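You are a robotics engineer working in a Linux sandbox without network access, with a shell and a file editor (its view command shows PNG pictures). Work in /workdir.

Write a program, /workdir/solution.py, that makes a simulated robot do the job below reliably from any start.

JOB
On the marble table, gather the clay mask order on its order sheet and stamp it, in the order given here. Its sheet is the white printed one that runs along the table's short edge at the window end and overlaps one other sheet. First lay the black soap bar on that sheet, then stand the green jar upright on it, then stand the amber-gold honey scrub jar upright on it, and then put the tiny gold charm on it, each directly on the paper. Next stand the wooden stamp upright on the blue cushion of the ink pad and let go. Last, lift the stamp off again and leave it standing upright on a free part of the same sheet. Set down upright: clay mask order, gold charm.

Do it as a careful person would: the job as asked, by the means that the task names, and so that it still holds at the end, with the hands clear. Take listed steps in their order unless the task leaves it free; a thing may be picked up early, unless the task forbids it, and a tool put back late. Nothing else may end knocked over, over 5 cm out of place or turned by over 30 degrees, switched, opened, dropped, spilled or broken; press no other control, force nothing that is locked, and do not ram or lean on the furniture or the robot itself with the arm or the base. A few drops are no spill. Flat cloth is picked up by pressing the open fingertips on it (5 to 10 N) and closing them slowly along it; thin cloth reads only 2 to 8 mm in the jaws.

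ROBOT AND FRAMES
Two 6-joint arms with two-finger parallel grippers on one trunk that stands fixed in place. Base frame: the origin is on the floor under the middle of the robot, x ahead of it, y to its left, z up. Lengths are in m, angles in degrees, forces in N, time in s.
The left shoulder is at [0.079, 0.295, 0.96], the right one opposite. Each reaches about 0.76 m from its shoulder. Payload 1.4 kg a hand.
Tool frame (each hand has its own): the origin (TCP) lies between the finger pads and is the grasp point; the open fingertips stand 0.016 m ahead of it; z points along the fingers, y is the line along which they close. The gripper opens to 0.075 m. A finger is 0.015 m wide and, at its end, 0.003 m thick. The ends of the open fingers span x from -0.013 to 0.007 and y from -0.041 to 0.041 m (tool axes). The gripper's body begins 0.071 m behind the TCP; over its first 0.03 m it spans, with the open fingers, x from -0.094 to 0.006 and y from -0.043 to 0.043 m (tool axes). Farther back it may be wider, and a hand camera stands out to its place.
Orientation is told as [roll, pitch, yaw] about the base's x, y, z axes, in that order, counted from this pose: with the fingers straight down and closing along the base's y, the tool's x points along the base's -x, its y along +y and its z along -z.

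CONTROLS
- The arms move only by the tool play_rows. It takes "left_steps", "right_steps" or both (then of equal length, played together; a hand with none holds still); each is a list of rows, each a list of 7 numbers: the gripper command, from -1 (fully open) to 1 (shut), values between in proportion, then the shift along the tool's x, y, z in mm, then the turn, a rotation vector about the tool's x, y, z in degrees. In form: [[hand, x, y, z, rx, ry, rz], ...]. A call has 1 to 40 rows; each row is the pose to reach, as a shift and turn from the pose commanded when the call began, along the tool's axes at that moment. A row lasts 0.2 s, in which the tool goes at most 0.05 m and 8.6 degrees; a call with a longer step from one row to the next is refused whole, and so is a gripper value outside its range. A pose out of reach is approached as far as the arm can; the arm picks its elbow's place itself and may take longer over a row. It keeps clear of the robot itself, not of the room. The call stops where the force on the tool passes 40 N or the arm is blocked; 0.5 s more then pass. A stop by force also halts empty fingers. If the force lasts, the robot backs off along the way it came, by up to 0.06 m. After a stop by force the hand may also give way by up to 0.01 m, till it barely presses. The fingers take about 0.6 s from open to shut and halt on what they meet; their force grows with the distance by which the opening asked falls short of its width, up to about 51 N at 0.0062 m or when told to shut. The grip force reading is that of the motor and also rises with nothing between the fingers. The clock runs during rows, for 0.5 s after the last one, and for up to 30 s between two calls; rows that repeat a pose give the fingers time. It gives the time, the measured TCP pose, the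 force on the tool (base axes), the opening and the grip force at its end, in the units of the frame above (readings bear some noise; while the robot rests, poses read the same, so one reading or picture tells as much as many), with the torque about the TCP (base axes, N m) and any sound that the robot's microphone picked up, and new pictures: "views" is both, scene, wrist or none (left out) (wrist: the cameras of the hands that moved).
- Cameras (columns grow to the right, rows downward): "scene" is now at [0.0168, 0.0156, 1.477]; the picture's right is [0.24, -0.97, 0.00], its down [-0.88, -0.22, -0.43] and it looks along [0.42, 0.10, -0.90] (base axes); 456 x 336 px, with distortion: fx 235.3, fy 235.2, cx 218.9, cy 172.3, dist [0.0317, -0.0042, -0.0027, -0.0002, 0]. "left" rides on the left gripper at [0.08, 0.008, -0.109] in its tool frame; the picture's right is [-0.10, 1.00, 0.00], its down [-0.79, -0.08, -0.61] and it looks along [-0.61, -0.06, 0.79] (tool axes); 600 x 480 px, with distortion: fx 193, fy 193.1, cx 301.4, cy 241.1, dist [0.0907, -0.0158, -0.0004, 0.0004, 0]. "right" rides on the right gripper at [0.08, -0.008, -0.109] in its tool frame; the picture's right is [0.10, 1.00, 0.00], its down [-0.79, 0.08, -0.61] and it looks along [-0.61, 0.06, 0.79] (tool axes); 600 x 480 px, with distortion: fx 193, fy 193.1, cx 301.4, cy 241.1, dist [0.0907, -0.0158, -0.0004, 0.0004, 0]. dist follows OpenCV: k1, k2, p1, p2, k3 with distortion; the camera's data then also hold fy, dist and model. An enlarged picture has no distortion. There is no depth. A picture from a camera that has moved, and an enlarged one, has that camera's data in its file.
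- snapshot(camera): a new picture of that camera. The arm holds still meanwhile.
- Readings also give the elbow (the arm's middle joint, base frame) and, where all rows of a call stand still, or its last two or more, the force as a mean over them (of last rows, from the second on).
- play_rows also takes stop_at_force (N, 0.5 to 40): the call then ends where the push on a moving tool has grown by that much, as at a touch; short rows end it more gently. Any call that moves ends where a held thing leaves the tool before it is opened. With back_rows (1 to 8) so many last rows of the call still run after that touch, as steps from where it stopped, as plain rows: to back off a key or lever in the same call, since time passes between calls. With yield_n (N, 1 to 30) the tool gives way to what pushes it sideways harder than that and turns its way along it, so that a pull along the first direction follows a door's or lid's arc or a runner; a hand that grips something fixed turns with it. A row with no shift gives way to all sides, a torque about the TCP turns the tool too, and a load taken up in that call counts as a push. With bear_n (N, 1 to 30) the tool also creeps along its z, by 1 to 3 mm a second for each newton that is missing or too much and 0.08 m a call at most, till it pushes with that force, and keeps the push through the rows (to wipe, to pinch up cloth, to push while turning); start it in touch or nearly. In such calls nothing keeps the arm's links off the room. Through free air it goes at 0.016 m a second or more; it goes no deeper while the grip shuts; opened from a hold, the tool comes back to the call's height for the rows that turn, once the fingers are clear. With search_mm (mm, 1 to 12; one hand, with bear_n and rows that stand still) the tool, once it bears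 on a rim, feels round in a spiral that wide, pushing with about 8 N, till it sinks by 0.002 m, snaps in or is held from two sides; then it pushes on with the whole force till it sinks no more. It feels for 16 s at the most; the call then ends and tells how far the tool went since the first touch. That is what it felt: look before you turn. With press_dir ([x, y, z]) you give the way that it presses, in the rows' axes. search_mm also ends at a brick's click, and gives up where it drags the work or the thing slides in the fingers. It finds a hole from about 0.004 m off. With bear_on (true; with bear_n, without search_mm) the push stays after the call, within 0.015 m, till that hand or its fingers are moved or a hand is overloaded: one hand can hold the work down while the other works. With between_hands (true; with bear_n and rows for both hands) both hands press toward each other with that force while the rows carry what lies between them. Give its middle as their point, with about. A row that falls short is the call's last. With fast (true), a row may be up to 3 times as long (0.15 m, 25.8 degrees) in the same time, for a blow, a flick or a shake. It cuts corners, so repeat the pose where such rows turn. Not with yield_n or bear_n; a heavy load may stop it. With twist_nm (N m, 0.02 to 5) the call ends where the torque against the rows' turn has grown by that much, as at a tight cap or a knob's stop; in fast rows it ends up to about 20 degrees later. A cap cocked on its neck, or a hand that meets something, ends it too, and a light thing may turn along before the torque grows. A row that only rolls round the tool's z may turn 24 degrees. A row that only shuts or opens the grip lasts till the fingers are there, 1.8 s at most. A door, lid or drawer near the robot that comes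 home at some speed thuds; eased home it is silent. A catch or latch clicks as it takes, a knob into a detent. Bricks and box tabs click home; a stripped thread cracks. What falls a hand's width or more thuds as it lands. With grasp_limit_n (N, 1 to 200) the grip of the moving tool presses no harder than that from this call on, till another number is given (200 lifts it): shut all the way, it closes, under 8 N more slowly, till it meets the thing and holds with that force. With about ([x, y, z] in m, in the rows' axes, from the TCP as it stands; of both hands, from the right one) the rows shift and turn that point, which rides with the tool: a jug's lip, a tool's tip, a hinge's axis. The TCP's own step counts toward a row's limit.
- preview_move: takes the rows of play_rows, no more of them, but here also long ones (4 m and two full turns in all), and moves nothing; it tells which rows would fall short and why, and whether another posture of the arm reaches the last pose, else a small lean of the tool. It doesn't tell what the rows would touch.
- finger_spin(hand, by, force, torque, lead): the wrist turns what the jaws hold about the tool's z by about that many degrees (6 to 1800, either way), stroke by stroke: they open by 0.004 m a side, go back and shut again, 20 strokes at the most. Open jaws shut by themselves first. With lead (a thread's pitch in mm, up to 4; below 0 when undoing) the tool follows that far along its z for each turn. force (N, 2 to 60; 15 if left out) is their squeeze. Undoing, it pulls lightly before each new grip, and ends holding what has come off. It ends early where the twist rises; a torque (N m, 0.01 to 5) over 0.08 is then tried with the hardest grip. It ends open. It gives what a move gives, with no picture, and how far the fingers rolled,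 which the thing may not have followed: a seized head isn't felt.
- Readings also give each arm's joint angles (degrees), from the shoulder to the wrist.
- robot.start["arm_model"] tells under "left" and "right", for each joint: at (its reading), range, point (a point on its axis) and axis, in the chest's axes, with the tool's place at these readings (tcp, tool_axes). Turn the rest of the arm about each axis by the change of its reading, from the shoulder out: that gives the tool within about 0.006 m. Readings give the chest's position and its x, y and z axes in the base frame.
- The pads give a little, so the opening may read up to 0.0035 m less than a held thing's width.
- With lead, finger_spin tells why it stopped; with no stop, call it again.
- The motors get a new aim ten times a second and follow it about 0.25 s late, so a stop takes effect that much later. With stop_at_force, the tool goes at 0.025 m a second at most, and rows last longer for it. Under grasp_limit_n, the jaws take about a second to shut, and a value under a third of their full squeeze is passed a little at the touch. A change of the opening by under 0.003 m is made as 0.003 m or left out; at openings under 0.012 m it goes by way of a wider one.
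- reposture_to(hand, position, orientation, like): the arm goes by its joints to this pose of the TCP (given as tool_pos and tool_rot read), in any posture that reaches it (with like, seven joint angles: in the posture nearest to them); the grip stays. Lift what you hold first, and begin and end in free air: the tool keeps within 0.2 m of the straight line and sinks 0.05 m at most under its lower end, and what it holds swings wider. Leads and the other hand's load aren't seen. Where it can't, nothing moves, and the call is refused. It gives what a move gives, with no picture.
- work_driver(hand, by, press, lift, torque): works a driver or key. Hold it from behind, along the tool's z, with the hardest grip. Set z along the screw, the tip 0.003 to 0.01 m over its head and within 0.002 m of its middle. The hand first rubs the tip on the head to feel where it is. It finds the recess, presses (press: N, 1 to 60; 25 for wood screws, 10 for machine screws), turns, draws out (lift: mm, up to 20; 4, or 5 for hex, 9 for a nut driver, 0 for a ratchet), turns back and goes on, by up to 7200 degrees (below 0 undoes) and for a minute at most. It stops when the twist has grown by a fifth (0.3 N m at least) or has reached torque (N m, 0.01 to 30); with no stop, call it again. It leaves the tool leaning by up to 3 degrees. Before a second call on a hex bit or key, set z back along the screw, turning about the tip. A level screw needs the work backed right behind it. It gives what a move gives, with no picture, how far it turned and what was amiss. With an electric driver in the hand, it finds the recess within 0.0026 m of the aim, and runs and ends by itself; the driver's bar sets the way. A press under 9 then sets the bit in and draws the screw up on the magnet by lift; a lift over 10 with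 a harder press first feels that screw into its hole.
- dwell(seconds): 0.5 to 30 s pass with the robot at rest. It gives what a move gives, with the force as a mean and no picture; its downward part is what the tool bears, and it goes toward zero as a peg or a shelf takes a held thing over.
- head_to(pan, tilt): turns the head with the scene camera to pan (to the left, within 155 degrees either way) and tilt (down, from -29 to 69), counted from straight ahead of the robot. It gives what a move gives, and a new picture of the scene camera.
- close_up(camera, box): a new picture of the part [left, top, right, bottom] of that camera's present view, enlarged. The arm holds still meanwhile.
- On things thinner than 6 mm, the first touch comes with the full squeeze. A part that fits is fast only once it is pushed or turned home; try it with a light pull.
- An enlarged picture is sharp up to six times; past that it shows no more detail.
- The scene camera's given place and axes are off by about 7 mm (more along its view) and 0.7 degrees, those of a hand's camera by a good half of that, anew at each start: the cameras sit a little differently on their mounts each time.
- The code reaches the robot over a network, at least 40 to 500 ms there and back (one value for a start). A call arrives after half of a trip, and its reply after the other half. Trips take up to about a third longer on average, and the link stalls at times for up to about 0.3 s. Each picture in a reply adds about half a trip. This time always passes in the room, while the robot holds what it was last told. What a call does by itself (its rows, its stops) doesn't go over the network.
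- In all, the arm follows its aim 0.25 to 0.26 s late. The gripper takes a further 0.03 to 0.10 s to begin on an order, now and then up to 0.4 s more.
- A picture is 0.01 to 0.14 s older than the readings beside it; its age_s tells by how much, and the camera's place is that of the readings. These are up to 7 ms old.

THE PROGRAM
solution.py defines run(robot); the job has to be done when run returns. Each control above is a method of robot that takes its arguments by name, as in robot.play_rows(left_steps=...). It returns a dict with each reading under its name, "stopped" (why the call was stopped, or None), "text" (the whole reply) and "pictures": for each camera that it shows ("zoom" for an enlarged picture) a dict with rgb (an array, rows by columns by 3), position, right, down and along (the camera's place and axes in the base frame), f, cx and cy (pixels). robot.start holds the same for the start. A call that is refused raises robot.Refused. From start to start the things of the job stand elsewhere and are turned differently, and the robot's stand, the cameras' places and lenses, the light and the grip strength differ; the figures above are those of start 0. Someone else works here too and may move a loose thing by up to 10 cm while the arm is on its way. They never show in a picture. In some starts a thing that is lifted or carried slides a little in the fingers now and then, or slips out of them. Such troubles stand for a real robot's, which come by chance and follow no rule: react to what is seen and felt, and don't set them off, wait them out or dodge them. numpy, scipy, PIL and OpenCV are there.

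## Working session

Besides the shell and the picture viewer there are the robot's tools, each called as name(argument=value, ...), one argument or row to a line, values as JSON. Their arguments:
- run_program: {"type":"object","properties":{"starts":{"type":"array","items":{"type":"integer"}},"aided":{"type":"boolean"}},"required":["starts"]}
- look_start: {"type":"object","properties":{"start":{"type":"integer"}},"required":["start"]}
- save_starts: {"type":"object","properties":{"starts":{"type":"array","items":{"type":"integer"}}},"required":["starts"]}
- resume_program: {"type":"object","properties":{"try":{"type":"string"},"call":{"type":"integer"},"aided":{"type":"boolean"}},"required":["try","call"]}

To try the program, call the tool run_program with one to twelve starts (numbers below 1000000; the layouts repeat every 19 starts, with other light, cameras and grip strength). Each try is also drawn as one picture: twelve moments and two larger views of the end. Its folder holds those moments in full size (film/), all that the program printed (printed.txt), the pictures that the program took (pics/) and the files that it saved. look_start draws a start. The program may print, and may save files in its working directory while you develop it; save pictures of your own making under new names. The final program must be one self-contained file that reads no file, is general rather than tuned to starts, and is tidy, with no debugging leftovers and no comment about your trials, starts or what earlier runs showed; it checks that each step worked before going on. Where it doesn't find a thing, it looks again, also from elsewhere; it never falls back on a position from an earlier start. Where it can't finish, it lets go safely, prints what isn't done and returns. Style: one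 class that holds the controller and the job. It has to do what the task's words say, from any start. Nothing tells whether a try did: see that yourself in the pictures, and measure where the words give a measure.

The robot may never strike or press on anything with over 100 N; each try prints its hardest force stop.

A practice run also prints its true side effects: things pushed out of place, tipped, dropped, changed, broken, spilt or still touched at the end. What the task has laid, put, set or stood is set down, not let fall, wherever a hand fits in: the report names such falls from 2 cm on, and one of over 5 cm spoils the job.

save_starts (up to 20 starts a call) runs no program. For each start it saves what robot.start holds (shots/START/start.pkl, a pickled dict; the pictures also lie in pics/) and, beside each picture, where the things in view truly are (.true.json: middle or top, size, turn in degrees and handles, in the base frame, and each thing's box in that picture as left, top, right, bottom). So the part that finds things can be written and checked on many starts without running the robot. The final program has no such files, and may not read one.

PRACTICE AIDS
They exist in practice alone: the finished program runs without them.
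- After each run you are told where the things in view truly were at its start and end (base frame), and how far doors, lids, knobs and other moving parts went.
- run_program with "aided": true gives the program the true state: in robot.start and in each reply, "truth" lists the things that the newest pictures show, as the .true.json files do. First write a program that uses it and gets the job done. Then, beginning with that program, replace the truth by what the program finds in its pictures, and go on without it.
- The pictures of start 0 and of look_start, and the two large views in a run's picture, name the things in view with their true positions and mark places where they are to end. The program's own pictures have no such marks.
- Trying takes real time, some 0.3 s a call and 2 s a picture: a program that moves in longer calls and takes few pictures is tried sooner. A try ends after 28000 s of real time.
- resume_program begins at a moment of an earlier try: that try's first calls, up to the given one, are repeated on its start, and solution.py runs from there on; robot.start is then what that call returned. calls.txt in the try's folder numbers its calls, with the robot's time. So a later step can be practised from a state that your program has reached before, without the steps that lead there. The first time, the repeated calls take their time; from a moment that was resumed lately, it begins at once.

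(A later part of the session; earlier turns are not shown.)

```bash
cd /workdir && wc -l src/*.py && cat src/10_head.py src/20_shapes.py
```

```text
   74 src/10_head.py
  100 src/20_shapes.py
  244 src/30_vision.py
  165 src/40_find.py
  115 src/45_hand.py
  176 src/50_plan.py
  358 src/60_job.py
 1232 total
"""Gather the clay mask order on its order sheet, ink the stamp and stand it on the sheet.

The head camera maps the table. Each hand camera is matched against that map to learn where
its hand truly is, because the joint readings are off by degrees. Grips and set-down places
are chosen together, so that the hand and its low-hanging camera stay clear of everything.
"""
import itertools
from types import SimpleNamespace as Record

import cv2
import numpy as np
from scipy.spatial import ConvexHull
from scipy.spatial.transform import Rotation

TABLE_Z = 0.76
TABLE_SIZE = (2.2, 1.156, 0.025)
UP = np.array([0.0, 0.0, 1.0])
FINGERS_DOWN = np.diag([-1.0, 1.0, -1.0])


# ---------------------------------------------------------------- geometry

def unit(v):
    return v / np.maximum(np.linalg.norm(v, axis=-1, keepdims=True), 1e-12)


def turn(rotvec):
    return Rotation.from_rotvec(rotvec).as_matrix()


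def turn_about(axis, angle):
    """Rotation matrices about the x (0), y (1) or z (2) axis."""
    return turn(np.multiply.outer(angle, np.eye(3)[axis]))


def turn_between(start, end):
    """Rotation vector, in the base frame, that takes one orientation to another."""
    return Rotation.from_matrix(end @ start.T).as_rotvec()


def yaw_of(rot):
    return np.arctan2(rot[1, 0], rot[0, 0])


def wrap(angle, period=2 * np.pi):
    return (angle + period / 2) % period - period / 2


def grid(*axes):
    return np.stack(np.meshgrid(*axes, indexing="ij"), -1).reshape(-1, len(axes))


def on_table(xy, height=0.0):
    xy = np.asarray(xy, float)[..., :2]
    return np.concatenate([xy, np.full(xy.shape[:-1] + (1,), TABLE_Z + height)], -1)


def to_world(body, points):
    return points @ body.rot.T + body.pos


def to_local(body, points):
    return (points - body.pos) @ body.rot


def carried(motion, body):
    """A copy of a body, taken along by a rigid motion."""
    return Record(**{**vars(body), "pos": to_world(motion, body.pos), "rot": motion.rot @ body.rot})


def motion_between(start, end):
    rot = end.rot @ start.rot.T
    return Record(pos=end.pos - rot @ start.pos, rot=rot)


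# ---------------------------------------------------------------- shapes of the things

# Colours as logs of ratios to the marble: (brightness, blue over red, green over red), and their spread.
PAINTS = {
    "marble": ((-0.05, 0.0, 0.0), (0.25, 0.09, 0.06)),
    "paper": ((0.12, 0.24, 0.07), (0.25, 0.09, 0.06)),
    "plain": ((0.0, 0.1, 0.03), (0.3, 0.22, 0.1)),
    "mat": ((-0.5, 0.0, -0.03), (0.2, 0.12, 0.06)),
    "black": ((-1.25, 0.08, 0.0), (0.4, 0.2, 0.1)),
    "band": ((0.05, 0.09, 0.05), (0.3, 0.15, 0.1)),
    "lid": ((-0.7, -0.5, -0.11), (0.4, 0.17, 0.08)),
    "green": ((-0.3, 0.16, 0.22), (0.35, 0.2, 0.1)),
    "amber": ((-0.6, -0.95, -0.2), (0.35, 0.27, 0.12)),
    "label": ((-0.1, 0.22, 0.07), (0.35, 0.18, 0.08)),
    "gold": ((-0.4, -0.62, -0.14), (0.35, 0.27, 0.1)),
    "wood": ((-0.4, -0.48, -0.19), (0.3, 0.17, 0.08)),
    "blue": ((-0.6, 1.14, 0.49), (0.4, 0.35, 0.2)),
}
# Which way brightness, redness and blueness change on entering a paint from its surroundings.
CONTRASTS = {
    "paper": (0.25, 0.0, 0.97), "mat": (-1.0, 0.0, 0.0), "black": (-1.0, 0.0, 0.0),
    "gold": (-0.4, 0.2, -0.9), "wood": (-0.4, 0.3, -0.85), "blue": (0.0, -0.3, 0.95),
}


def solid(points, paint=None, step=0.002, is_round=False):
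    """A convex solid, with points along its edges and the two face normals at each."""
    hull = ConvexHull(points)
    normals = hull.equations[:, :3]
    edges = []
    for face, (corners, neighbours) in enumerate(zip(hull.simplices, hull.neighbors)):
        for k, other in enumerate(neighbours):
            if other > face and normals[face] @ normals[other] < 0.99999:
                a, b = hull.points[np.delete(corners, k)]
                count = int(np.linalg.norm(b - a) / step) + 1
                edges += [(a + (b - a) * (i + 0.5) / count, unit(b - a), normals[face], normals[other])
                          for i in range(count)]
    at, along, one, two = np.array(edges).transpose(1, 0, 2)
    corners = hull.points[hull.vertices]
    centre = corners.mean(0)
    return Record(corners=corners, planes=np.unique(hull.equations.round(6), axis=0), centre=centre,
                  radius=np.linalg.norm(corners - centre, axis=1).max(), paint=paint, is_round=is_round,
                  at=at, along=along, faces=(one, two))


def block(length, width, bottom, top, paint=None, x=0.0, y=0.0, bevel=0.0, step=0.002):
    half = np.array([length, width, top - bottom]) / 2
    signs = grid(*[(-1, 1)] * 3)
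    corners = np.vstack([signs * (half - bevel * (1 - axis)) for axis in np.eye(3)])
    return solid(corners + [x, y, (top + bottom) / 2], paint, step)


def lathed(profile, paint=None, sides=28, step=0.002):
    """A solid of revolution from (radius, height) pairs."""
    angles = np.arange(sides) * 2 * np.pi / sides
    return solid(np.array([(r * np.cos(a), r * np.sin(a), z) for r, z in profile for a in angles]), paint, step, True)


def jar_shape(height, paint):
    return Record(period=0.0, key="lid", key_height=height, solids=[
        lathed([(0.023, 0.0), (0.0243, 0.002), (0.0243, height - 0.013)], paint),
        lathed([(0.0265, height - 0.014), (0.0265, height - 0.0008)]),
        lathed([(0.026, height - 0.0007), (0.026, height - 0.0003)], "lid")])


def sheet_shape(level):
    return Record(solids=[block(0.21, 0.297, level, level + 0.0002, "paper")])


# period: the turn after which a thing looks the same (0 if round); key: the paint that gives it away.
SHAPES = {
    "table": Record(solids=[block(*TABLE_SIZE[:2], -TABLE_SIZE[2], 0.0, x=TABLE_SIZE[0] / 2, step=0.004)]),
    "order sheet": sheet_shape(0.0001),
    "other sheet": sheet_shape(0.0007),
    "soap": Record(period=np.pi, key="black", key_height=0.02, solids=[
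        block(0.08, 0.055, 0.0, 0.024, "black", bevel=0.002),
        block(0.034, 0.0556, 0.0003, 0.0243, "band", bevel=0.002)]),
    "green jar": jar_shape(0.052, "green"),
    "amber jar": jar_shape(0.056, "amber"),
    "cream jar": jar_shape(0.054, "label"),
    "charm": Record(period=0.0, key="gold", key_height=0.005, solids=[
        lathed([(0.0055, 0.0), (0.0053, 0.0015), (0.0037, 0.005)], "gold", 16, 0.001),
        lathed([(0.0038, 0.004), (0.0032, 0.0102), (0.0018, 0.012)], "gold", 16, 0.001),
        lathed([(0.003, 0.0125), (0.003, 0.019)], "open", 8)]),
    "stamp": Record(period=np.pi, key="wood", key_height=0.03, solids=[
        block(0.062, 0.029, 0.003, 0.021, "wood", bevel=0.0015),
        lathed([(0.0075, 0.019), (0.0066, 0.042)], "wood", 16),
        lathed([(0.0066, 0.039), (0.0115, 0.053), (0.0142, 0.063), (0.012, 0.074), (0.004, 0.077)], "wood", 20)]),
    "ink pad": Record(period=2 * np.pi, key="blue", key_height=0.014, solids=[
        block(0.1, 0.062, 0.01, 0.014, "blue"),
        block(0.11, 0.072, 0.0, 0.007, "black", y=0.072),
        *[block(0.11, 0.003, 0.0, 0.016, "black", y=y) for y in (-0.0345, 0.0345)],
        *[block(0.003, 0.072, 0.0, 0.016, "black", x=x) for x in (-0.0535, 0.0535)]]),
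}


def thing_at(name, xy, yaw=0.0):
    return Record(name=name, solids=SHAPES[name].solids, pos=on_table(xy), rot=turn_about(2, yaw))
```

```bash
cd /workdir && cat src/30_vision.py src/40_find.py
```

```text
# ---------------------------------------------------------------- pictures

def view_of(picture):
    """A picture with its camera as a body whose x, y, z are right, down and along."""
    rgb = np.asarray(picture["rgb"], np.float32)
    axes = np.array([picture["right"], picture["down"], picture["along"]], float).T
    return Record(rgb=rgb, pos=np.array(picture["position"], float), rot=Rotation.from_matrix(axes).as_matrix(),
                  focal=np.array([picture["f"], picture.get("fy", picture["f"])]),
                  centre=np.array([picture["cx"], picture["cy"]]), dist=picture.get("dist", np.zeros(5)),
                  blind=np.zeros(rgb.shape[:2], np.uint8))


def project(view, points):
    """Pixels of points; those behind or far beside the camera land outside the picture."""
    local = to_local(view, points)
    xy = local[..., :2] / np.maximum(local[..., 2:], 1e-6)
    r2 = (xy ** 2).sum(-1, keepdims=True)
    k1, k2, p1, p2 = view.dist[:4]
    near = np.minimum(r2, 4.0)
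    skew = np.array([p2, p1]) * near + 2 * xy * np.clip(xy @ [p2, p1], -0.1, 0.1)[..., None]
    return np.clip((xy * (1 + k1 * near + k2 * near ** 2) + skew) * view.focal + view.centre, -1e4, 1e4)


def pixel_on_table(view, pixels, height=0.0):
    """Where pixels of an undistorted view meet a level above the table."""
    xy = (np.asarray(pixels, float) - view.centre) / view.focal
    rays = np.concatenate([xy, np.ones(xy.shape[:-1] + (1,))], -1) @ view.rot.T
    return view.pos + rays * (TABLE_Z + height - view.pos[2]) / rays[..., 2:]


def sample(image, pixels, mode=cv2.INTER_LINEAR, outside=0.0):
    """Image values at a two-dimensional array of pixels."""
    return cv2.remap(image, pixels.astype(np.float32), None, mode,
                     borderMode=cv2.BORDER_CONSTANT, borderValue=(outside,) * 3)


def is_blind(view, pixels):
    return sample(view.blind, pixels[None], cv2.INTER_NEAREST, 1)[0] > 0


def paint_hull(image, pixels, value):
    cv2.fillConvexPoly(image, cv2.convexHull(np.round(pixels * 8).astype(np.int32)), value, shift=3)


def matched_exposure(colours, reference, usable):
    """Colours regraded so that their levels are those of the same pixels in a reference."""
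    lightness = reference.mean(1)
    light = usable & (lightness >= 0.8 * np.percentile(lightness[usable], 90))
    ours, theirs = (np.median(pixels[light][::7], axis=0) for pixels in (colours, reference))
    return colours * theirs / np.maximum(ours, 1.0)


def top_view(views, cell, x_range=(0.16, 1.2), y_range=(-0.7, 0.76)):
    """Pictures taken from one place, stitched as a camera there would see them looking straight down."""
    eye = views[0].pos
    shape = (int(np.ptp(x_range) / cell), int(np.ptp(y_range) / cell))
    top = Record(pos=eye.copy(), rot=np.array([[0.0, -1, 0], [-1, 0, 0], [0, 0, -1]]), dist=np.zeros(5),
                 focal=np.full(2, (eye[2] - TABLE_Z) / cell), cell=cell,
                 centre=np.array([y_range[1] - eye[1], x_range[1] - eye[0]]) / cell,
                 rgb=np.zeros(shape + (3,), np.float32), blind=np.ones(shape, np.uint8))
    points = pixel_on_table(top, np.dstack(np.meshgrid(np.arange(shape[1]), np.arange(shape[0]))))
    for view in sorted(views, key=lambda v: v.focal[0]):
        pixels = project(view, points)
        inside = ((pixels > 2) & (pixels < np.array(view.blind.shape[::-1]) - 3)).all(-1)
        colours = np.clip(sample(view.rgb, pixels, cv2.INTER_CUBIC)[inside], 0, 255)
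        if not top.blind[inside].all():
            colours = matched_exposure(colours, top.rgb[inside], top.blind[inside] == 0)
        top.rgb[inside] = colours
        top.blind[inside] = sample(view.blind, pixels, cv2.INTER_NEAREST)[inside]
    return top


def read_colours(view):
    """Express a top view's colours relative to the marble, which is most of its light area."""
    lightness = view.rgb.mean(-1)
    light = (view.blind == 0) & (lightness > 0.75 * np.percentile(lightness[view.blind == 0], 90))
    logs = np.log((view.rgb + 8) / (np.median(view.rgb[light], axis=0) + 8))
    view.colours = np.dstack([logs.mean(-1), logs[..., 2] - logs[..., 0], logs[..., 1] - logs[..., 0]])
    view.likeness = {}


def likeness(view, paint):
    """How much each pixel looks like a paint, from 0 to 1."""
    if paint not in view.likeness:
        mean, spread = np.array(PAINTS[paint], np.float32)
        misfit = (((view.colours - mean) / spread) ** 2).sum(-1)
        view.likeness[paint] = (view.blind == 0) / (1 + (misfit / 3) ** 3)
    return view.likeness[paint]


# ---------------------------------------------------------------- matching outlines to pictures

def hidden_by(part, eye, points):
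    """Whether a solid lies between the eye and each point, all in the solid's frame."""
    hidden = np.zeros(len(points), bool)
    rays = points - eye
    length = np.linalg.norm(rays, axis=1)
    close = np.linalg.norm(np.cross(rays, part.centre - eye), axis=1) < part.radius * length
    slope = rays[close] @ part.planes[:, :3].T
    crossing = -(part.planes[:, :3] @ eye + part.planes[:, 3]) / np.where(np.abs(slope) < 1e-12, 1e-12, slope)
    enter = np.where(slope < 0, crossing, 0.0).max(1, initial=0.0)
    leave = np.where(slope >= 0, crossing, 1.0).min(1, initial=1.0)
    hidden[close] = (leave - enter) * length[close] > 0.0002
    return hidden


def outline(view, things, spacing=4.0):
    """The things' visible silhouettes: points, pixels, outward directions and expected contrasts."""
    found, parts = [], [(k, part) for k, thing in enumerate(things) for part in thing.solids]
    for number, (k, part) in enumerate(parts):
        rays = to_local(things[k], view.pos) - part.at
        rim = np.flatnonzero(np.prod([(rays * face).sum(1) for face in part.faces], axis=0) < 0)
        points = to_world(things[k], part.at[rim])
        pixels = project(view, points)
        if len(rim) == 0 or part.paint == "open":
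            continue
        keep = np.flatnonzero(~is_blind(view, pixels))
        keep = keep[np.unique((pixels[keep] // spacing) @ [1, 1e4], return_index=True)[1]]
        rim = rim[keep]
        across = np.cross(part.along[rim], rays[rim])
        across *= np.sign((across * (part.faces[0][rim] + part.faces[1][rim])).sum(1))[:, None]
        found.append(np.column_stack([points[keep], part.along[rim] @ things[k].rot.T, unit(across) @ things[k].rot.T,
                                      np.tile([*CONTRASTS.get(part.paint, (0, 0, 0)), k, number], (len(rim), 1))]))
    rows = np.vstack(found + [np.zeros((0, 14))])
    for number, (k, part) in enumerate(parts):
        covered = hidden_by(part, to_local(things[k], view.pos), to_local(things[k], rows[:, :3]))
        rows = rows[~covered | (rows[:, 13] == number)]
    points = rows[:, :3]
    pixels = project(view, points)
    slopes = np.stack([(project(view, points + 1e-5 * axis) - pixels) / 1e-5 for axis in np.eye(3)], -1)
    along = unit(np.einsum("nij,nj->ni", slopes, rows[:, 3:6]))
    normals = along[:, ::-1] * [1, -1]
    normals *= np.sign(np.einsum("ni,nij,nj->n", normals, slopes, rows[:, 6:9]))[:, None]
    return Record(points=points, pixels=pixels, normals=normals, slopes=slopes, contrasts=rows[:, 9:12],
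                  owners=rows[:, 12].astype(int))


def tones(view):
    """Brightness, redness and blueness, in which edges are sought."""
    if not hasattr(view, "tones"):
        mix = np.array([[0.33, 0.34, 0.33], [1.0, -1.0, 0.0], [-0.7, -0.7, 1.4]], np.float32)
        view.tones = cv2.GaussianBlur(view.rgb @ mix.T, (0, 0), 0.7)
    return view.tones


def edge_strength(inward_change, contrasts):
    """Strength of colour changes (..., point, tone); signed where the contrast is known."""
    return np.where(contrasts.any(1), np.maximum((inward_change * contrasts).sum(-1), 0),
                    np.linalg.norm(inward_change, axis=-1))


def edge_offsets(view, line, reach):
    """For each outline point, the offset of the nearest clear edge and whether there is one."""
    steps = np.arange(-reach - 2, reach + 2.1, 0.5)
    pixels = line.pixels + steps[:, None, None] * line.normals
    profile = sum(sample(tones(view), pixels + side * line.normals[:, ::-1] * [1, -1]) for side in (-1.5, 0, 1.5)) / 3
    strength = edge_strength(profile[:-4] - profile[4:], line.contrasts)
    before, here, after = strength[:-2], strength[1:-1], strength[2:]
    steps = steps[3:-3]
    merit = ((here >= before) & (here > after) & (here > 5)) * here / (here + 25)
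    merit = merit * np.exp(-(steps[:, None] / reach) ** 2)
    best = merit.argmax(0), np.arange(len(line.pixels))
    bend = np.minimum(before[best] - 2 * here[best] + after[best], -1e-6)
    seen = (merit[best] > 0) & ~sample(view.blind, pixels, cv2.INTER_NEAREST, 1).any(0)
    return steps[best[0]] + np.clip(0.25 * (before[best] - after[best]) / bend, -0.5, 0.5), seen


def freedom(body, spread, pivot=None):
    """Leave for a body to move. spread: deviations of its turn and shift, or a root of their covariance."""
    root = np.diag(spread)[:, np.flatnonzero(spread)] if np.ndim(spread) == 1 else spread
    return Record(body=body, root=root, pivot=(body.pos if pivot is None else pivot).copy(),
                  pos=body.pos.copy(), rot=body.rot.copy(), amount=np.zeros(root.shape[1]))


def move_bodies(freedoms, amounts):
    for free in freedoms:
        free.amount, amounts = amounts[:len(free.amount)], amounts[len(free.amount):]
        twist = free.root @ free.amount
        spin = turn(twist[:3])
        free.body.pos, free.body.rot = free.pivot + twist[3:] + spin @ (free.pos - free.pivot), spin @ free.rot


def pixel_rates(view, things, line, freedoms):
    """How the outline's pixels move with each of the freedoms: (point, 2, freedom)."""
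    columns = []
    for free in freedoms:
        lever = line.points - free.pivot - (free.root @ free.amount)[3:]
        rates = np.concatenate([np.cross(lever[:, None], line.slopes), line.slopes], -1) @ free.root
        moved = -1.0 if free.body is view else np.array([t is free.body for t in things])[line.owners, None, None]
        columns.append(rates * moved)
    return np.concatenate(columns, -1)


def search_edges(view, things, freedoms, blurs):
    """Coarse match: draw many poses, keep those whose outlines fall on blurred edges, and narrow down."""
    random = np.random.default_rng(0)
    mean = np.concatenate([free.amount for free in freedoms])
    root = 1.2 * np.eye(len(mean))
    for blur in blurs:
        line = outline(view, things, max(5.0, 1.2 * blur))
        if len(line.points) < 10:
            return
        smooth = cv2.GaussianBlur(tones(view), (0, 0), blur)
        slopes = [cv2.Sobel(smooth, -1, *order, scale=blur * 2.5 / 8) * (view.blind == 0)[..., None].astype(np.float32)
                  for order in ((1, 0), (0, 1))]
        steps = random.standard_normal((1200, len(mean))) @ root.T
        pixels = line.pixels + np.einsum("nik,mk->mni", pixel_rates(view, things, line, freedoms), steps)
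        inward = -sum(sample(slope, pixels) * line.normals[:, k, None].astype(np.float32) for k, slope in enumerate(slopes))
        strength = edge_strength(inward, line.contrasts.astype(np.float32))
        merit = 300 * (strength / (strength + 30)).mean(1) - ((mean + steps) ** 2).sum(1) / 2
        best = steps[np.argsort(-merit)[:60]]
        mean = mean + best.mean(0)
        root = np.linalg.cholesky(1.3 * np.atleast_2d(np.cov(best.T)) + 0.05 * root @ root.T)
        move_bodies(freedoms, mean)


def fit_edges(view, things, freedoms, reaches=(6, 4, 3, 3)):
    """Fine match by least squares. Gives the share of each outline that lies on an edge, and the covariance."""
    amounts = np.concatenate([free.amount for free in freedoms])
    fit = Record(support={thing.name: 0.0 for thing in things}, points={thing.name: 0 for thing in things},
                 share=0.0, covariance=np.eye(len(amounts)))
    for reach in reaches:
        line = outline(view, things)
        if len(line.points) < 4:
            return fit
        offsets, seen = edge_offsets(view, line, reach)
        rates = np.einsum("ni,nik->nk", line.normals, pixel_rates(view, things, line, freedoms))
        scale = np.linalg.norm(np.einsum("ni,nij->nj", line.normals, line.slopes), axis=1)
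        noise = np.hypot(0.4, 0.0004 * scale)
        step = np.zeros(len(amounts))
        for slack in (reach / 2, reach / 4, reach / 6):
            weights = seen / (1 + ((offsets - rates @ step) / np.hypot(noise, slack)) ** 2) ** 2 / (3 * noise) ** 2
            fit.covariance = np.linalg.inv(rates.T * weights @ rates + np.eye(len(amounts)))
            step = fit.covariance @ (rates.T * weights @ offsets - amounts)
        amounts = amounts + step
        move_bodies(freedoms, amounts)
    close = seen & (np.abs(offsets - rates @ step) < 0.5 + 2 * noise)
    fit.share = close.mean()
    for k, thing in enumerate(things):
        fit.points[thing.name] = int((line.owners == k).sum())
        fit.support[thing.name] = close[line.owners == k].sum() / max(fit.points[thing.name], 1)
    return fit


# ---------------------------------------------------------------- finding things in a top view

SLIDING = np.array([0, 0, 0.1, 0.01, 0.01, 0])


def find_table(top):
    """The table, with its origin in the middle of the near short edge."""
    surface = cv2.GaussianBlur((top.colours[..., 0] > -0.45).astype(np.float32), (0, 0), 0.006 / top.cell)
    usable = cv2.erode(1 - top.blind, np.ones((3, 3)), iterations=int(0.02 / top.cell), borderValue=0) > 0
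    rise = -np.dstack(np.gradient(surface))
    rows, columns = np.nonzero(usable & (np.linalg.norm(rise, axis=-1) > 30 * top.cell))
    points, inward = pixel_on_table(top, np.column_stack([columns, rows]))[:, :2], unit(rise[rows, columns])
    bins, width = np.arange(-1.5, 1.5, 0.005), TABLE_SIZE[1]
    options = []
    for yaw in np.radians(np.arange(-80, 80, 0.5)):
        ahead, left = turn_about(2, yaw)[:2, :2].T

        def votes(facing, places):
            return np.convolve(np.histogram(places[inward @ facing > 0.97], bins)[0], [1, 2, 3, 2, 1], "same")

        near = votes(ahead, points @ ahead)
        right_side, left_side = votes(left, points @ left + width / 2), votes(-left, points @ left - width / 2)
        sides = np.max([np.roll(right_side, wider) + np.roll(left_side, -wider) - abs(wider)
                        for wider in range(-5, 6)], axis=0)
        origin = ahead * (bins[near.argmax()] + 0.015) + left * (bins[sides.argmax()] + 0.0025)
        options.append((near.max() + 0.5 * sides.max(), yaw, origin))
    _, yaw, origin = max(options, key=lambda option: option[0])
    return thing_at("table", origin, yaw)


def table_margin(table, points):
    """How far points lie inside the table's edges."""
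    local = to_local(table, points)
    return np.minimum(local[..., 0], TABLE_SIZE[1] / 2 - np.abs(local[..., 1]))


def find_sheet(name, top, table, paper, marble, yaws, depths):
    """The sheet that best covers paper and is fringed by marble, some way in from the table's near edge."""
    cell, options = 0.003, []
    xs, ys = np.arange(depths[0] - 0.2, depths[1] + 0.2, cell), np.arange(-0.7, 0.7, cell)
    places = to_world(table, grid(xs, ys, [0.0])).reshape(len(xs), len(ys), 3)
    paper, marble = (sample(mask.astype(np.float32), project(top, places)) for mask in (paper, marble))
    allowed = ((xs > depths[0]) & (xs < depths[1]))[:, None]
    for yaw in np.radians(yaws):
        inside = np.zeros((135, 135), np.float32)
        paint_hull(inside, (SHAPES[name].solids[0].corners @ turn_about(2, yaw).T)[:, 1::-1] / cell + 67, 1.0)
        fringe = cv2.dilate(inside, np.ones((5, 5))) - inside
        scores = allowed * (cv2.filter2D(paper - 4 * marble, -1, inside / inside.sum())
                            + cv2.filter2D(marble, -1, fringe / fringe.sum()))
        best = np.unravel_index(scores.argmax(), scores.shape)
        options.append((scores[best], places[best], yaw))
    score, place, yaw = max(options, key=lambda option: option[0])
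    return thing_at(name, place, yaw_of(table.rot) + yaw) if score > 0.5 else None


def silhouette(view, things, grow=0):
    mask = np.zeros(view.blind.shape, np.uint8)
    for thing in things:
        for part in thing.solids:
            paint_hull(mask, project(view, to_world(thing, part.corners)), 1)
    return cv2.dilate(mask, np.ones((2 * grow + 1,) * 2, np.uint8))


def find_sheets(top, table):
    """The order sheet, which runs along the near edge, and the sheet that overlaps it."""
    paper, marble = likeness(top, "paper"), likeness(top, "marble")
    paper, marble = paper > np.maximum(marble, 0.5), marble > np.maximum(paper, 0.5)
    order = find_sheet("order sheet", top, table, paper, marble, np.arange(-24, 25, 1.0), (0.1, 0.3))
    if order is None:
        return None
    rest = paper & (silhouette(top, [order]) == 0)
    other = find_sheet("other sheet", top, table, rest, marble, np.arange(60, 121, 1.0), (0.2, 0.5))
    return None if other is None else [order, other]


def find_mat(top, table):
    """The placemat, a landmark for the hand cameras: the largest patch of its colour on the table."""
    size = int(0.012 / top.cell)
    mask = cv2.morphologyEx((likeness(top, "mat") > 0.4).astype(np.uint8), cv2.MORPH_OPEN, np.ones((size, size)))
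    contours = cv2.findContours(mask, cv2.RETR_EXTERNAL, cv2.CHAIN_APPROX_NONE)[0]
    for contour in sorted(contours, key=cv2.contourArea, reverse=True):
        rim = pixel_on_table(top, cv2.approxPolyDP(cv2.convexHull(contour), 1.0, True)[:, 0], 0.002)
        if cv2.contourArea(contour) * top.cell ** 2 > 0.03 and table_margin(table, rim).min() > 0.03:
            middle = on_table(rim.mean(0))
            part = solid(np.vstack([rim - 0.0005 * UP, rim + 0.0005 * UP]) - middle, "mat")
            mat = Record(name="placemat", solids=[part], pos=middle, rot=np.eye(3))
            line = outline(top, [mat], 2.0)
            offsets, seen = edge_offsets(top, line, 4)
            pixels, normals = (line.pixels + offsets[:, None] * line.normals)[seen], line.normals[seen]
            part.at = to_local(mat, pixel_on_table(top, pixels, 0.002))
            outward = unit(pixel_on_table(top, pixels + normals) - pixel_on_table(top, pixels))
            part.along, part.faces = np.cross(outward, UP), (UP + 0.001 * outward, 0.001 * outward - UP)
            return mat
    return None


def match_paints(top, thing, shift):
    """Slide a thing by up to some pixels to where the picture best shows its paints; gives the score."""
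    parts = sorted(thing.solids, key=lambda part: -np.linalg.norm(to_world(thing, part.centre) - top.pos))
    hulls = [project(top, to_world(thing, part.corners)) for part in parts]
    low = np.floor(np.vstack(hulls).min(0)).astype(int) - 6
    size = np.ceil(np.vstack(hulls).max(0)).astype(int) + 7 - low
    paints = ["plain"] + sorted({part.paint for part in parts if part.paint in PAINTS})
    labels = np.full(size[::-1], 255, np.uint8)
    for part, hull in zip(parts, hulls):
        paint_hull(labels, hull - low, paints.index(part.paint) if part.paint in PAINTS else 254)
    near, far = (cv2.dilate((labels != 255).astype(np.uint8), np.ones((n, n))) for n in (5, 11))
    labels[far > near] = 0
    window = np.dstack(np.meshgrid(*[np.arange(a - shift, a + n + shift) for a, n in zip(low, size)]))
    scores, count = 1.0, 0
    for k, paint in enumerate(paints):
        stencil = (labels == k).astype(np.float32)
        if stencil.sum() > 8:
            seen = sample(likeness(top, paint).astype(np.float32), window, cv2.INTER_NEAREST)
            scores = scores * np.maximum(cv2.matchTemplate(seen, stencil, cv2.TM_CCORR) / stencil.sum(), 0)
            count += 1
    row, column = np.unravel_index(scores.argmax(), scores.shape)
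    pixel = project(top, thing.pos)
    thing.pos = thing.pos + pixel_on_table(top, pixel + [column - shift, row - shift]) - pixel_on_table(top, pixel)
    return scores[row, column] ** (1 / count)


def find_thing(name, top, table, others, expected=None):
    """A thing standing on the table, where it is expected or else away from the other things, or None."""
    shape, small = SHAPES[name], name == "charm"
    taken = silhouette(top, others, 1)
    hints = cv2.GaussianBlur((likeness(top, shape.key) * (1 - taken)).astype(np.float32), (0, 0),
                             (0.002 if small else 0.005) / top.cell)
    if small:
        hints *= cv2.blur(likeness(top, "plain").astype(np.float32), (int(0.035 / top.cell),) * 2) > 0.5
    rows, columns = np.nonzero((hints > 0.25) & (hints == cv2.dilate(hints, np.ones((int(0.04 / top.cell),) * 2))))
    seeds = pixel_on_table(top, np.column_stack([columns, rows]), shape.key_height)
    usable = (table_margin(table, seeds) > 0.003) & (np.linalg.norm(seeds[:, :2], axis=1) < 1.0)
    options = []
    for seed in seeds[usable][np.argsort(-hints[rows, columns][usable])[:12]]:
        for yaw in np.arange(0, max(shape.period, 0.1), np.radians(10)):
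            thing = thing_at(name, seed, yaw)
            thing.score = match_paints(top, thing, int((0.006 if small else 0.04) / top.cell))
            free = not sample(taken, project(top, thing.pos + shape.key_height * UP)[None, None], cv2.INTER_NEAREST)
            if free and table_margin(table, thing.pos) > 0:
                options.append(thing)
    if expected is not None:
        thing = Record(**vars(expected))
        thing.score = 1.3 * match_paints(top, thing, int(0.005 / top.cell))
        options.append(thing)
    best = max(options, key=lambda thing: thing.score, default=None)
    return best if best is not None and best.score > 0.45 else None


def find_clutter(top, table, known):
    """Boxes around whatever else is on the table and doesn't look like marble or paper."""
    cells = np.dstack(np.meshgrid(*[np.arange(n) for n in top.blind.shape[::-1]]))
    places = pixel_on_table(top, cells)
    odd = (top.colours[..., 1] < -0.3) | (top.colours[..., 1] > 0.6) | (top.colours[..., 0] < -0.8)
    odd &= (table_margin(table, places) > 0.012) & (np.linalg.norm(places[..., :2], axis=-1) < 1.05)
    odd &= (top.blind == 0) & (silhouette(top, known, int(0.01 / top.cell)) == 0)
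    odd = cv2.morphologyEx(odd.astype(np.uint8), cv2.MORPH_OPEN, np.ones((int(0.012 / top.cell),) * 2))
    clutter = []
    for contour in cv2.findContours(odd, cv2.RETR_EXTERNAL, cv2.CHAIN_APPROX_NONE)[0]:
        rim = pixel_on_table(top, contour[:, 0])
        middle = on_table(rim.mean(0))
        clutter.append(Record(name="clutter", pos=middle, rot=np.eye(3),
                              solids=[solid(np.vstack([rim, rim + 0.05 * UP]) - middle, step=1.0)]))
    return clutter
```

```bash
cd /workdir && cat src/45_hand.py src/50_plan.py
```

```text
# ---------------------------------------------------------------- the arms and hands

SHOULDERS = {"left": np.array([0.06, 0.3, 0.96]), "right": np.array([0.06, -0.3, 0.96])}
# For heading, shoulder, elbow and the three wrist joints: the axis, and the link that follows.
LINKS = ((2, (0.02, 0.0, 0.0)), (1, (0.0, 0.0, 0.264)), (1, (-0.06, 0.0, 0.245)),
         (1, (0.0, 0.0, 0.074)), (0, (0.0, 0.0, 0.0)), (2, (0.044, 0.0, 0.1663)))
STRAIGHT_ELBOW = np.arctan2(0.06, 0.245)
JOINT_RANGES = np.radians([[-140, -85, 22, -86, -86, -116], [140, 115, 170, 86, 86, 116]])
# How far friction leaves each joint behind its command: at half a metre of reach, and per metre more.
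FRICTION = np.radians([[0.09, 0.75, 0.5, 0.33, 0.35, 0.28], [0.0, 1.8, 1.0, 0.0, 0.0, 0.0]])
# What the readings miss: six joint offsets, a shift of the whole arm, a turn and a shift of the hand.
ERROR_SPREAD = np.array([0.015, 0.025, 0.025, 0.07, 0.03, 0.04] + [0.008] * 3 + [0.008] * 3 + [0.003] * 3)
ERROR_DRIFT = np.array([0.002, 0.003, 0.003, 0.005, 0.004, 0.004] + [0.001] * 3 + [0.002] * 3 + [0.0005] * 3)
FULL_OPENING = 0.075
FINGERTIP = np.array([0.0065, 0.0017, 0.0141])  # the tip of its silhouette in the tool frame, with y counted from the pad
# Sections of a finger: z, x of its back edge, thickness.
FINGER = ((0.016, -0.007, 0.003), (0.006, -0.014, 0.005), (-0.005, -0.023, 0.008), (-0.017, -0.033, 0.014),
          (-0.03, -0.046, 0.021), (-0.046, -0.094, 0.027), (-0.062, -0.094, 0.03))


def leaning(heading, tilt, cant=0.0):
    """The tool's orientation with the fingers tilted forward along a heading, and canted sideways."""
    return turn_about(2, heading) @ turn_about(0, cant) @ turn_about(1, -tilt) @ FINGERS_DOWN


def tool_pose(side, joints, errors=np.zeros(15)):
    pos, rot = SHOULDERS[side] + errors[6:9], np.eye(3)
    for k, (axis, link) in enumerate(LINKS):
        rot = rot @ turn_about(axis, joints[..., k] + errors[k])
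        pos = pos + rot @ link
    return Record(pos=pos + rot @ errors[12:], rot=rot @ turn(errors[9:12]))


def joints_for(side, pos, rot, errors=np.zeros(15)):
    """Joint readings that bring the tool to poses; the elbow comes out straight where they are too far."""
    rot = rot @ turn(-errors[9:12])
    wrist = pos - rot @ (errors[12:] + LINKS[5][1]) - SHOULDERS[side] - errors[6:9]
    heading = np.arctan2(wrist[..., 1], wrist[..., 0])
    local = turn_about(2, -heading) @ rot
    pitch = np.arctan2(local[..., 0, 2], local[..., 2, 2]) % (2 * np.pi)
    out = np.hypot(wrist[..., 0], wrist[..., 1]) - LINKS[0][1][0] - LINKS[3][1][2] * np.sin(pitch)
    up = wrist[..., 2] - LINKS[3][1][2] * np.cos(pitch)
    upper, lower = np.linalg.norm([LINKS[1][1], LINKS[2][1]], axis=1)
    bend = np.arccos(np.clip((out ** 2 + up ** 2 - upper ** 2 - lower ** 2) / (2 * upper * lower), -1, 1))
    shoulder = np.arctan2(out, up) - np.arctan2(lower * np.sin(bend), upper + lower * np.cos(bend))
    elbow = bend + STRAIGHT_ELBOW
    return np.stack([heading, shoulder, elbow, pitch - shoulder - elbow, -np.arcsin(np.clip(local[..., 1, 2], -1, 1)),
                     np.arctan2(local[..., 1, 0], local[..., 1, 1])], -1) - errors[:6]


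def joint_margin(joints):
    return np.minimum(joints - JOINT_RANGES[0], JOINT_RANGES[1] - joints).min(-1)


def twist_between(start, end):
    return np.concatenate([turn_between(start.rot, end.rot), end.pos - start.pos])


def error_rates(side, joints, errors):
    """How the tool turns and shifts with each of the errors; the first six are also the joints' rates."""
    pose = tool_pose(side, joints, errors)
    return np.transpose([twist_between(pose, tool_pose(side, joints, errors + 1e-5 * step)) / 1e-5
                         for step in np.eye(len(errors))])


def finger_points(opening, side):
    return np.array([(x, side * (opening / 2 + y), z) for z, back, thickness in FINGER for y in (0.0, thickness)
                     for x in np.linspace(back, 0.0065, 2 + int(-back / 0.025))])


def hand_balls(opening):
    """The hand as balls in the tool frame: x, y, z and radius."""
    palm = grid(np.linspace(-0.094, 0.006, 5), np.linspace(-0.043, 0.043, 5), [-0.071])
    points = np.vstack([finger_points(opening, -1), finger_points(opening, 1), palm])
    camera = [(0.085, y, -0.117, 0.018) for y in (-0.008, 0.008)] + [(x, 0.0, -0.109, 0.008) for x in (0.02, 0.04, 0.06)]
    motors = [(-0.044, 0.0, -0.105, 0.035), (-0.044, 0.0, -0.165, 0.06), (0.03, 0.0, -0.17, 0.03)]
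    return np.vstack([np.column_stack([points, np.zeros(len(points))]), camera, motors])


def mask_hand(view, tool, opening):
    """Mark the pixels of a hand camera's view that show the hand itself."""
    for side in (-1, 1):
        finger = finger_points(opening, side)
        for part in (finger[finger[:, 2] > -0.02], finger[finger[:, 2] < -0.01]):
            paint_hull(view.blind, project(view, to_world(tool, part)), 1)
    paint_hull(view.blind, project(view, to_world(tool, grid((-0.094, 0.008), (-0.05, 0.05), (-0.06, -0.112)))), 1)
    view.blind = cv2.dilate(view.blind, np.ones((7, 7)))


def fingertip_shift(lightness, camera):
    """Where the TCP is seen in the tool frame, from the open fingertips against a light ground, or None."""
    zoom, seen = 4, []
    tips = np.array([FINGERTIP * [1, side, 1] + [0, side * FULL_OPENING / 2, 0] for side in (-1, 1)])
    for expected in project(camera, tips):
        window = np.dstack(np.meshgrid(*[np.arange(-30, 30, 1 / zoom)] * 2)) + expected
        patch = sample(lightness, window, cv2.INTER_CUBIC)
        dark, light = np.percentile(patch, [2, 60])
        _, labels, stats, _ = cv2.connectedComponentsWithStats((patch < (dark + light) / 2).astype(np.uint8))
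        finger = np.bincount(labels[-1], minlength=2)[1:].argmax() + 1
        if light < 1.6 * dark or finger >= len(stats) or stats[finger, cv2.CC_STAT_TOP] == 0:
            return None
        row = stats[finger, cv2.CC_STAT_TOP]
        columns = np.flatnonzero(labels[min(row + zoom, len(labels) - 1)] == finger)
        if not 0 < len(columns) < 7 * zoom:
            return None
        seen.append([window[row, columns, 0].mean(), window[row, 0, 1] - 0.3])
    shift = np.zeros(3)
    for _ in range(4):
        misfit = (seen - project(camera, tips + shift)).ravel()
        rates = [(project(camera, tips + shift + 1e-5 * axis) - project(camera, tips + shift)).ravel() / 1e-5
                 for axis in np.eye(3)]
        shift += np.linalg.lstsq(np.transpose(rates), misfit, rcond=None)[0]
    return shift if np.abs(misfit).max() < 2.0 and np.linalg.norm(shift) < 0.04 else None


# ---------------------------------------------------------------- choosing grips and places

# anchor: the point of the tool that comes to that height on the thing's axis; floor: least height of the
# fingertips; width: of the thing between the pads; opening: of the fingers on their way down and up.
GRIPS = {
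    "soap": Record(anchor=(0, 0, 0.002), height=0.012, floor=0.004, width=0.055, opening=0.075, force=25),
    "green jar": Record(anchor=(0, 0, 0.002), height=0.04, floor=0.004, width=0.053, opening=0.075, force=25),
    "amber jar": Record(anchor=(0, 0, 0.002), height=0.044, floor=0.004, width=0.053, opening=0.075, force=25),
    "charm": Record(anchor=(0.003, 0, 0.014), height=0.0, floor=0.0015, width=0.01, opening=0.032, force=10),
    "stamp": Record(anchor=(0, 0, 0.002), height=0.057, floor=0.004, width=0.028, opening=0.055, force=25),
}
TRUNK = Record(name="trunk", pos=np.zeros(3), rot=np.eye(3), solids=[block(0.3, 0.8, 0.8, 0.95, step=1.0)])
FAR = 0.04  # clearances beyond this aren't told apart


def balls_of(thing):
    """Points all over a thing, as balls in its frame."""
    points = np.vstack([part.at for part in thing.solids])
    points = points[np.argsort(-np.linalg.norm(points - points.mean(0), axis=1))]
    points = points[np.unique(points // 0.014, axis=0, return_index=True)[1]]
    return np.column_stack([points, np.zeros(len(points))])


def placed(balls, pos, rot):
    """Balls at one or many poses."""
    centres = balls[:, :3] @ np.swapaxes(rot, -1, -2) + pos[..., None, :]
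    return np.concatenate([centres, np.broadcast_to(balls[:, 3:], centres.shape[:-1] + (1,))], -1).astype(np.float32)


def outside(thing, part, points, upright_faces_only=False):
    """How far points lie outside a part of a thing, at the least."""
    local = to_local(thing, points)
    if part.is_round:
        low, high = part.corners.min(0), part.corners.max(0)
        gaps = np.stack([np.hypot(local[..., 0], local[..., 1]) - high[0],
                         np.maximum(low[2] - local[..., 2], local[..., 2] - high[2])])
        return np.linalg.norm(np.maximum(gaps, 0), axis=0) + np.minimum(gaps.max(0), 0)
    planes = part.planes[np.abs(part.planes[:, 2]) < 0.01] if upright_faces_only else part.planes
    return (local @ planes[:, :3].T + planes[:, 3]).max(-1)


def clearance(balls, things):
    """The least gap between each set of balls and the things."""
    gaps = np.full(balls.shape[:-1], FAR)
    for thing in things:
        corners = to_world(thing, np.vstack([part.corners for part in thing.solids]))
        low, high = corners.min(0), corners.max(0)
        near = np.ones(gaps.shape, bool)
        for axis in range(3):
            near &= np.abs(balls[..., axis] - (low + high)[axis] / 2) < (high - low)[axis] / 2 + FAR + balls[..., 3]
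        close = balls[near]
        for part in thing.solids:
            gaps[near] = np.minimum(gaps[near], outside(thing, part, close[:, :3]) - close[:, 3])
    return gaps.min(-1)


def height_of(balls):
    """Height of the lowest of each set of balls above the table."""
    return (balls[..., 2] - balls[..., 3]).min(-1) - TABLE_Z


def room_on(surface, covers, points):
    """How far each set of points stays inside a surface and away from the flat things that cover it."""
    room = -outside(surface, surface.solids[0], points, True)
    for cover in covers:
        room = np.minimum(room, outside(cover, cover.solids[0], points, True))
    return room.min(-1)


def shortfall(value, least, ample):
    """A cost that is nothing from an ample value on, ten near the least, and prohibitive below that."""
    return np.where(value < least, np.inf, 10 * np.clip((ample - value) / (ample - least), 0, 1) ** 2)


def posture_cost(arm, pos, rot):
    """Joints near their ends, an outstretched elbow and a hand turned far aside all cost."""
    joints = joints_for(arm.side, pos, rot, arm.errors)
    raised = joints_for(arm.side, pos + 0.09 * UP, rot, arm.errors)
    margin = np.minimum(joint_margin(joints), joint_margin(raised))
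    return (0.4 * shortfall(margin, 0.0, 0.15) + 0.2 * shortfall(joints[..., 2], 0.0, 1.2)
            + 0.6 * (joints[..., 5] + arm.errors[5]) ** 2)


def hand_cost(hand, pos, rot, obstacles):
    """The cost of the hand's nearness to things, and of its camera's nearness to the table."""
    balls = placed(hand, pos, rot)
    return (shortfall(clearance(balls, obstacles), 0.004, 0.022)
            + shortfall(height_of(balls[:, hand[:, 3] > 0]), 0.003, 0.018))


def subset(options, keep):
    return Record(**{key: values[keep] for key, values in vars(options).items()})


def cheapest(ways, count):
    """The cheapest few possible ways at each spot."""
    order = np.lexsort([ways.cost, ways.spot])
    rank = np.arange(len(order)) - np.searchsorted(ways.spot[order], ways.spot[order])
    return subset(ways, order[(rank < count) & np.isfinite(ways.cost[order])])


def grips_on(thing, arm, obstacles, random, count=2500):
    """Tool poses that take a thing, with their costs."""
    grip, radial = GRIPS[thing.name], thing.pos - SHOULDERS[arm.side]
    tilt = np.radians(random.uniform(-15, 53, count))
    heading = np.arctan2(radial[1], radial[0]) + np.clip(random.normal(0, 0.8, count), -2, 2)
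    skew, cant, along = np.zeros((3, count))
    if thing.name == "soap":
        skew, cant, along = np.clip(random.normal(0, 0.5, (3, count)), -1, 1) * [[0.28], [0.14], [0.018]]
        heading += wrap(yaw_of(thing.rot) - heading, np.pi) + skew
    rot = leaning(heading, tilt, cant)
    pos = thing.pos + grip.height * UP + along[:, None] * thing.rot[:, 0] - rot @ grip.anchor
    hand = hand_balls(grip.opening)
    pos[:, 2] += np.maximum(grip.floor - height_of(placed(hand[hand[:, 3] == 0], pos, rot)), 0)
    cost = (posture_cost(arm, pos, rot) + (tilt - 0.2) ** 2
            + (skew / 0.14) ** 2 + (cant / 0.08) ** 2 + (along / 0.014) ** 2)
    grips = subset(Record(pos=pos, rot=rot, cost=cost), np.isfinite(cost))
    grips.cost += hand_cost(hand, grips.pos, grips.rot, obstacles)
    return subset(grips, np.isfinite(grips.cost))


def transfers(thing, arm, grips, surface, covers, obstacles, random, count=15000):
    """Ways to set a thing, taken by one of some grips, down on a surface; the cheapest few at each spot."""
    corners = surface.solids[0].corners
    spots = grid(*[np.arange(-(n // 0.012), n // 0.012 + 1) * 0.012 for n in corners.max(0)[:2]], [corners[:, 2].max()])
    spots = to_world(surface, spots)
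    spots = spots[room_on(surface, covers, spots[:, None]) > 0.018]
    odds = np.exp(-(grips.cost - grips.cost.min()) / 2)
    grip, spot = random.choice(len(odds), count, p=odds / odds.sum()), random.integers(len(spots), size=count)
    spin = random.uniform(-1, 1, count) * random.choice([0.5, 2.0], count)
    swing = turn_about(2, spin)
    ways = Record(spot=spot, place=spots[spot], yaw=yaw_of(thing.rot) + spin, side=np.full(count, arm.side, object),
                  grip_pos=grips.pos[grip], grip_rot=grips.rot[grip], rot=swing @ grips.rot[grip],
                  pos=spots[spot] + np.einsum("nij,nj->ni", swing, grips.pos[grip] - thing.pos))
    ways.cost = (grips.cost[grip] + posture_cost(arm, ways.pos, ways.rot) + 0.3 * spin ** 2
                 + 3 * np.linalg.norm(ways.place - thing.pos, axis=1))
    ways = subset(ways, np.isfinite(ways.cost))
    ways.balls = placed(balls_of(thing), ways.place, turn_about(2, ways.yaw))
    ways.cost += shortfall(room_on(surface, covers, ways.balls[..., :3]), 0.003, 0.022)
    ways = cheapest(ways, 20)
    hand = hand_balls(GRIPS[thing.name].opening)
    others = [other for other in obstacles if other is not surface]
    ways.cost += hand_cost(hand, ways.pos, ways.rot, obstacles) + shortfall(clearance(ways.balls, others), 0.004, 0.022)
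    ways = cheapest(ways, 4)
    ways.balls = np.concatenate([ways.balls, placed(hand, ways.pos, ways.rot),
                                 placed(hand, ways.grip_pos, ways.grip_rot)], axis=1)
    return ways


def set_down_as(name, way):
    thing = thing_at(name, way.place, way.yaw)
    thing.pos = way.place.copy()
    return thing


def best_first_way(names, choices, width=16):
    """Of the ways for each of some steps, the first one of the sequence that crowds its things least."""
    plans = [Record(cost=0.0, things={}, first=None)]
    for name, ways in zip(names, choices):
        gaps, grown = {}, []
        for plan in plans:
            others = [thing for thing in plan.things.values() if thing.name != name]
            for thing in others:
                if id(thing) not in gaps:
                    gaps[id(thing)] = clearance(ways.balls, [thing])
            gap = np.min([gaps[id(thing)] for thing in others] + [np.full(len(ways.cost), FAR)], axis=0)
            cost = plan.cost + ways.cost + np.minimum(shortfall(gap, 0.004, 0.022), 40)
            for _ in range(6):
                way = subset(ways, cost.argmin())
                grown.append(Record(cost=cost.min(), first=plan.first or way,
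                                    things={**plan.things, name: set_down_as(name, way)}))
                cost[np.linalg.norm(ways.place - way.place, axis=1) < 0.02] += 1000
        plans = sorted(grown, key=lambda plan: plan.cost)[:width]
    return plans[0].first
```

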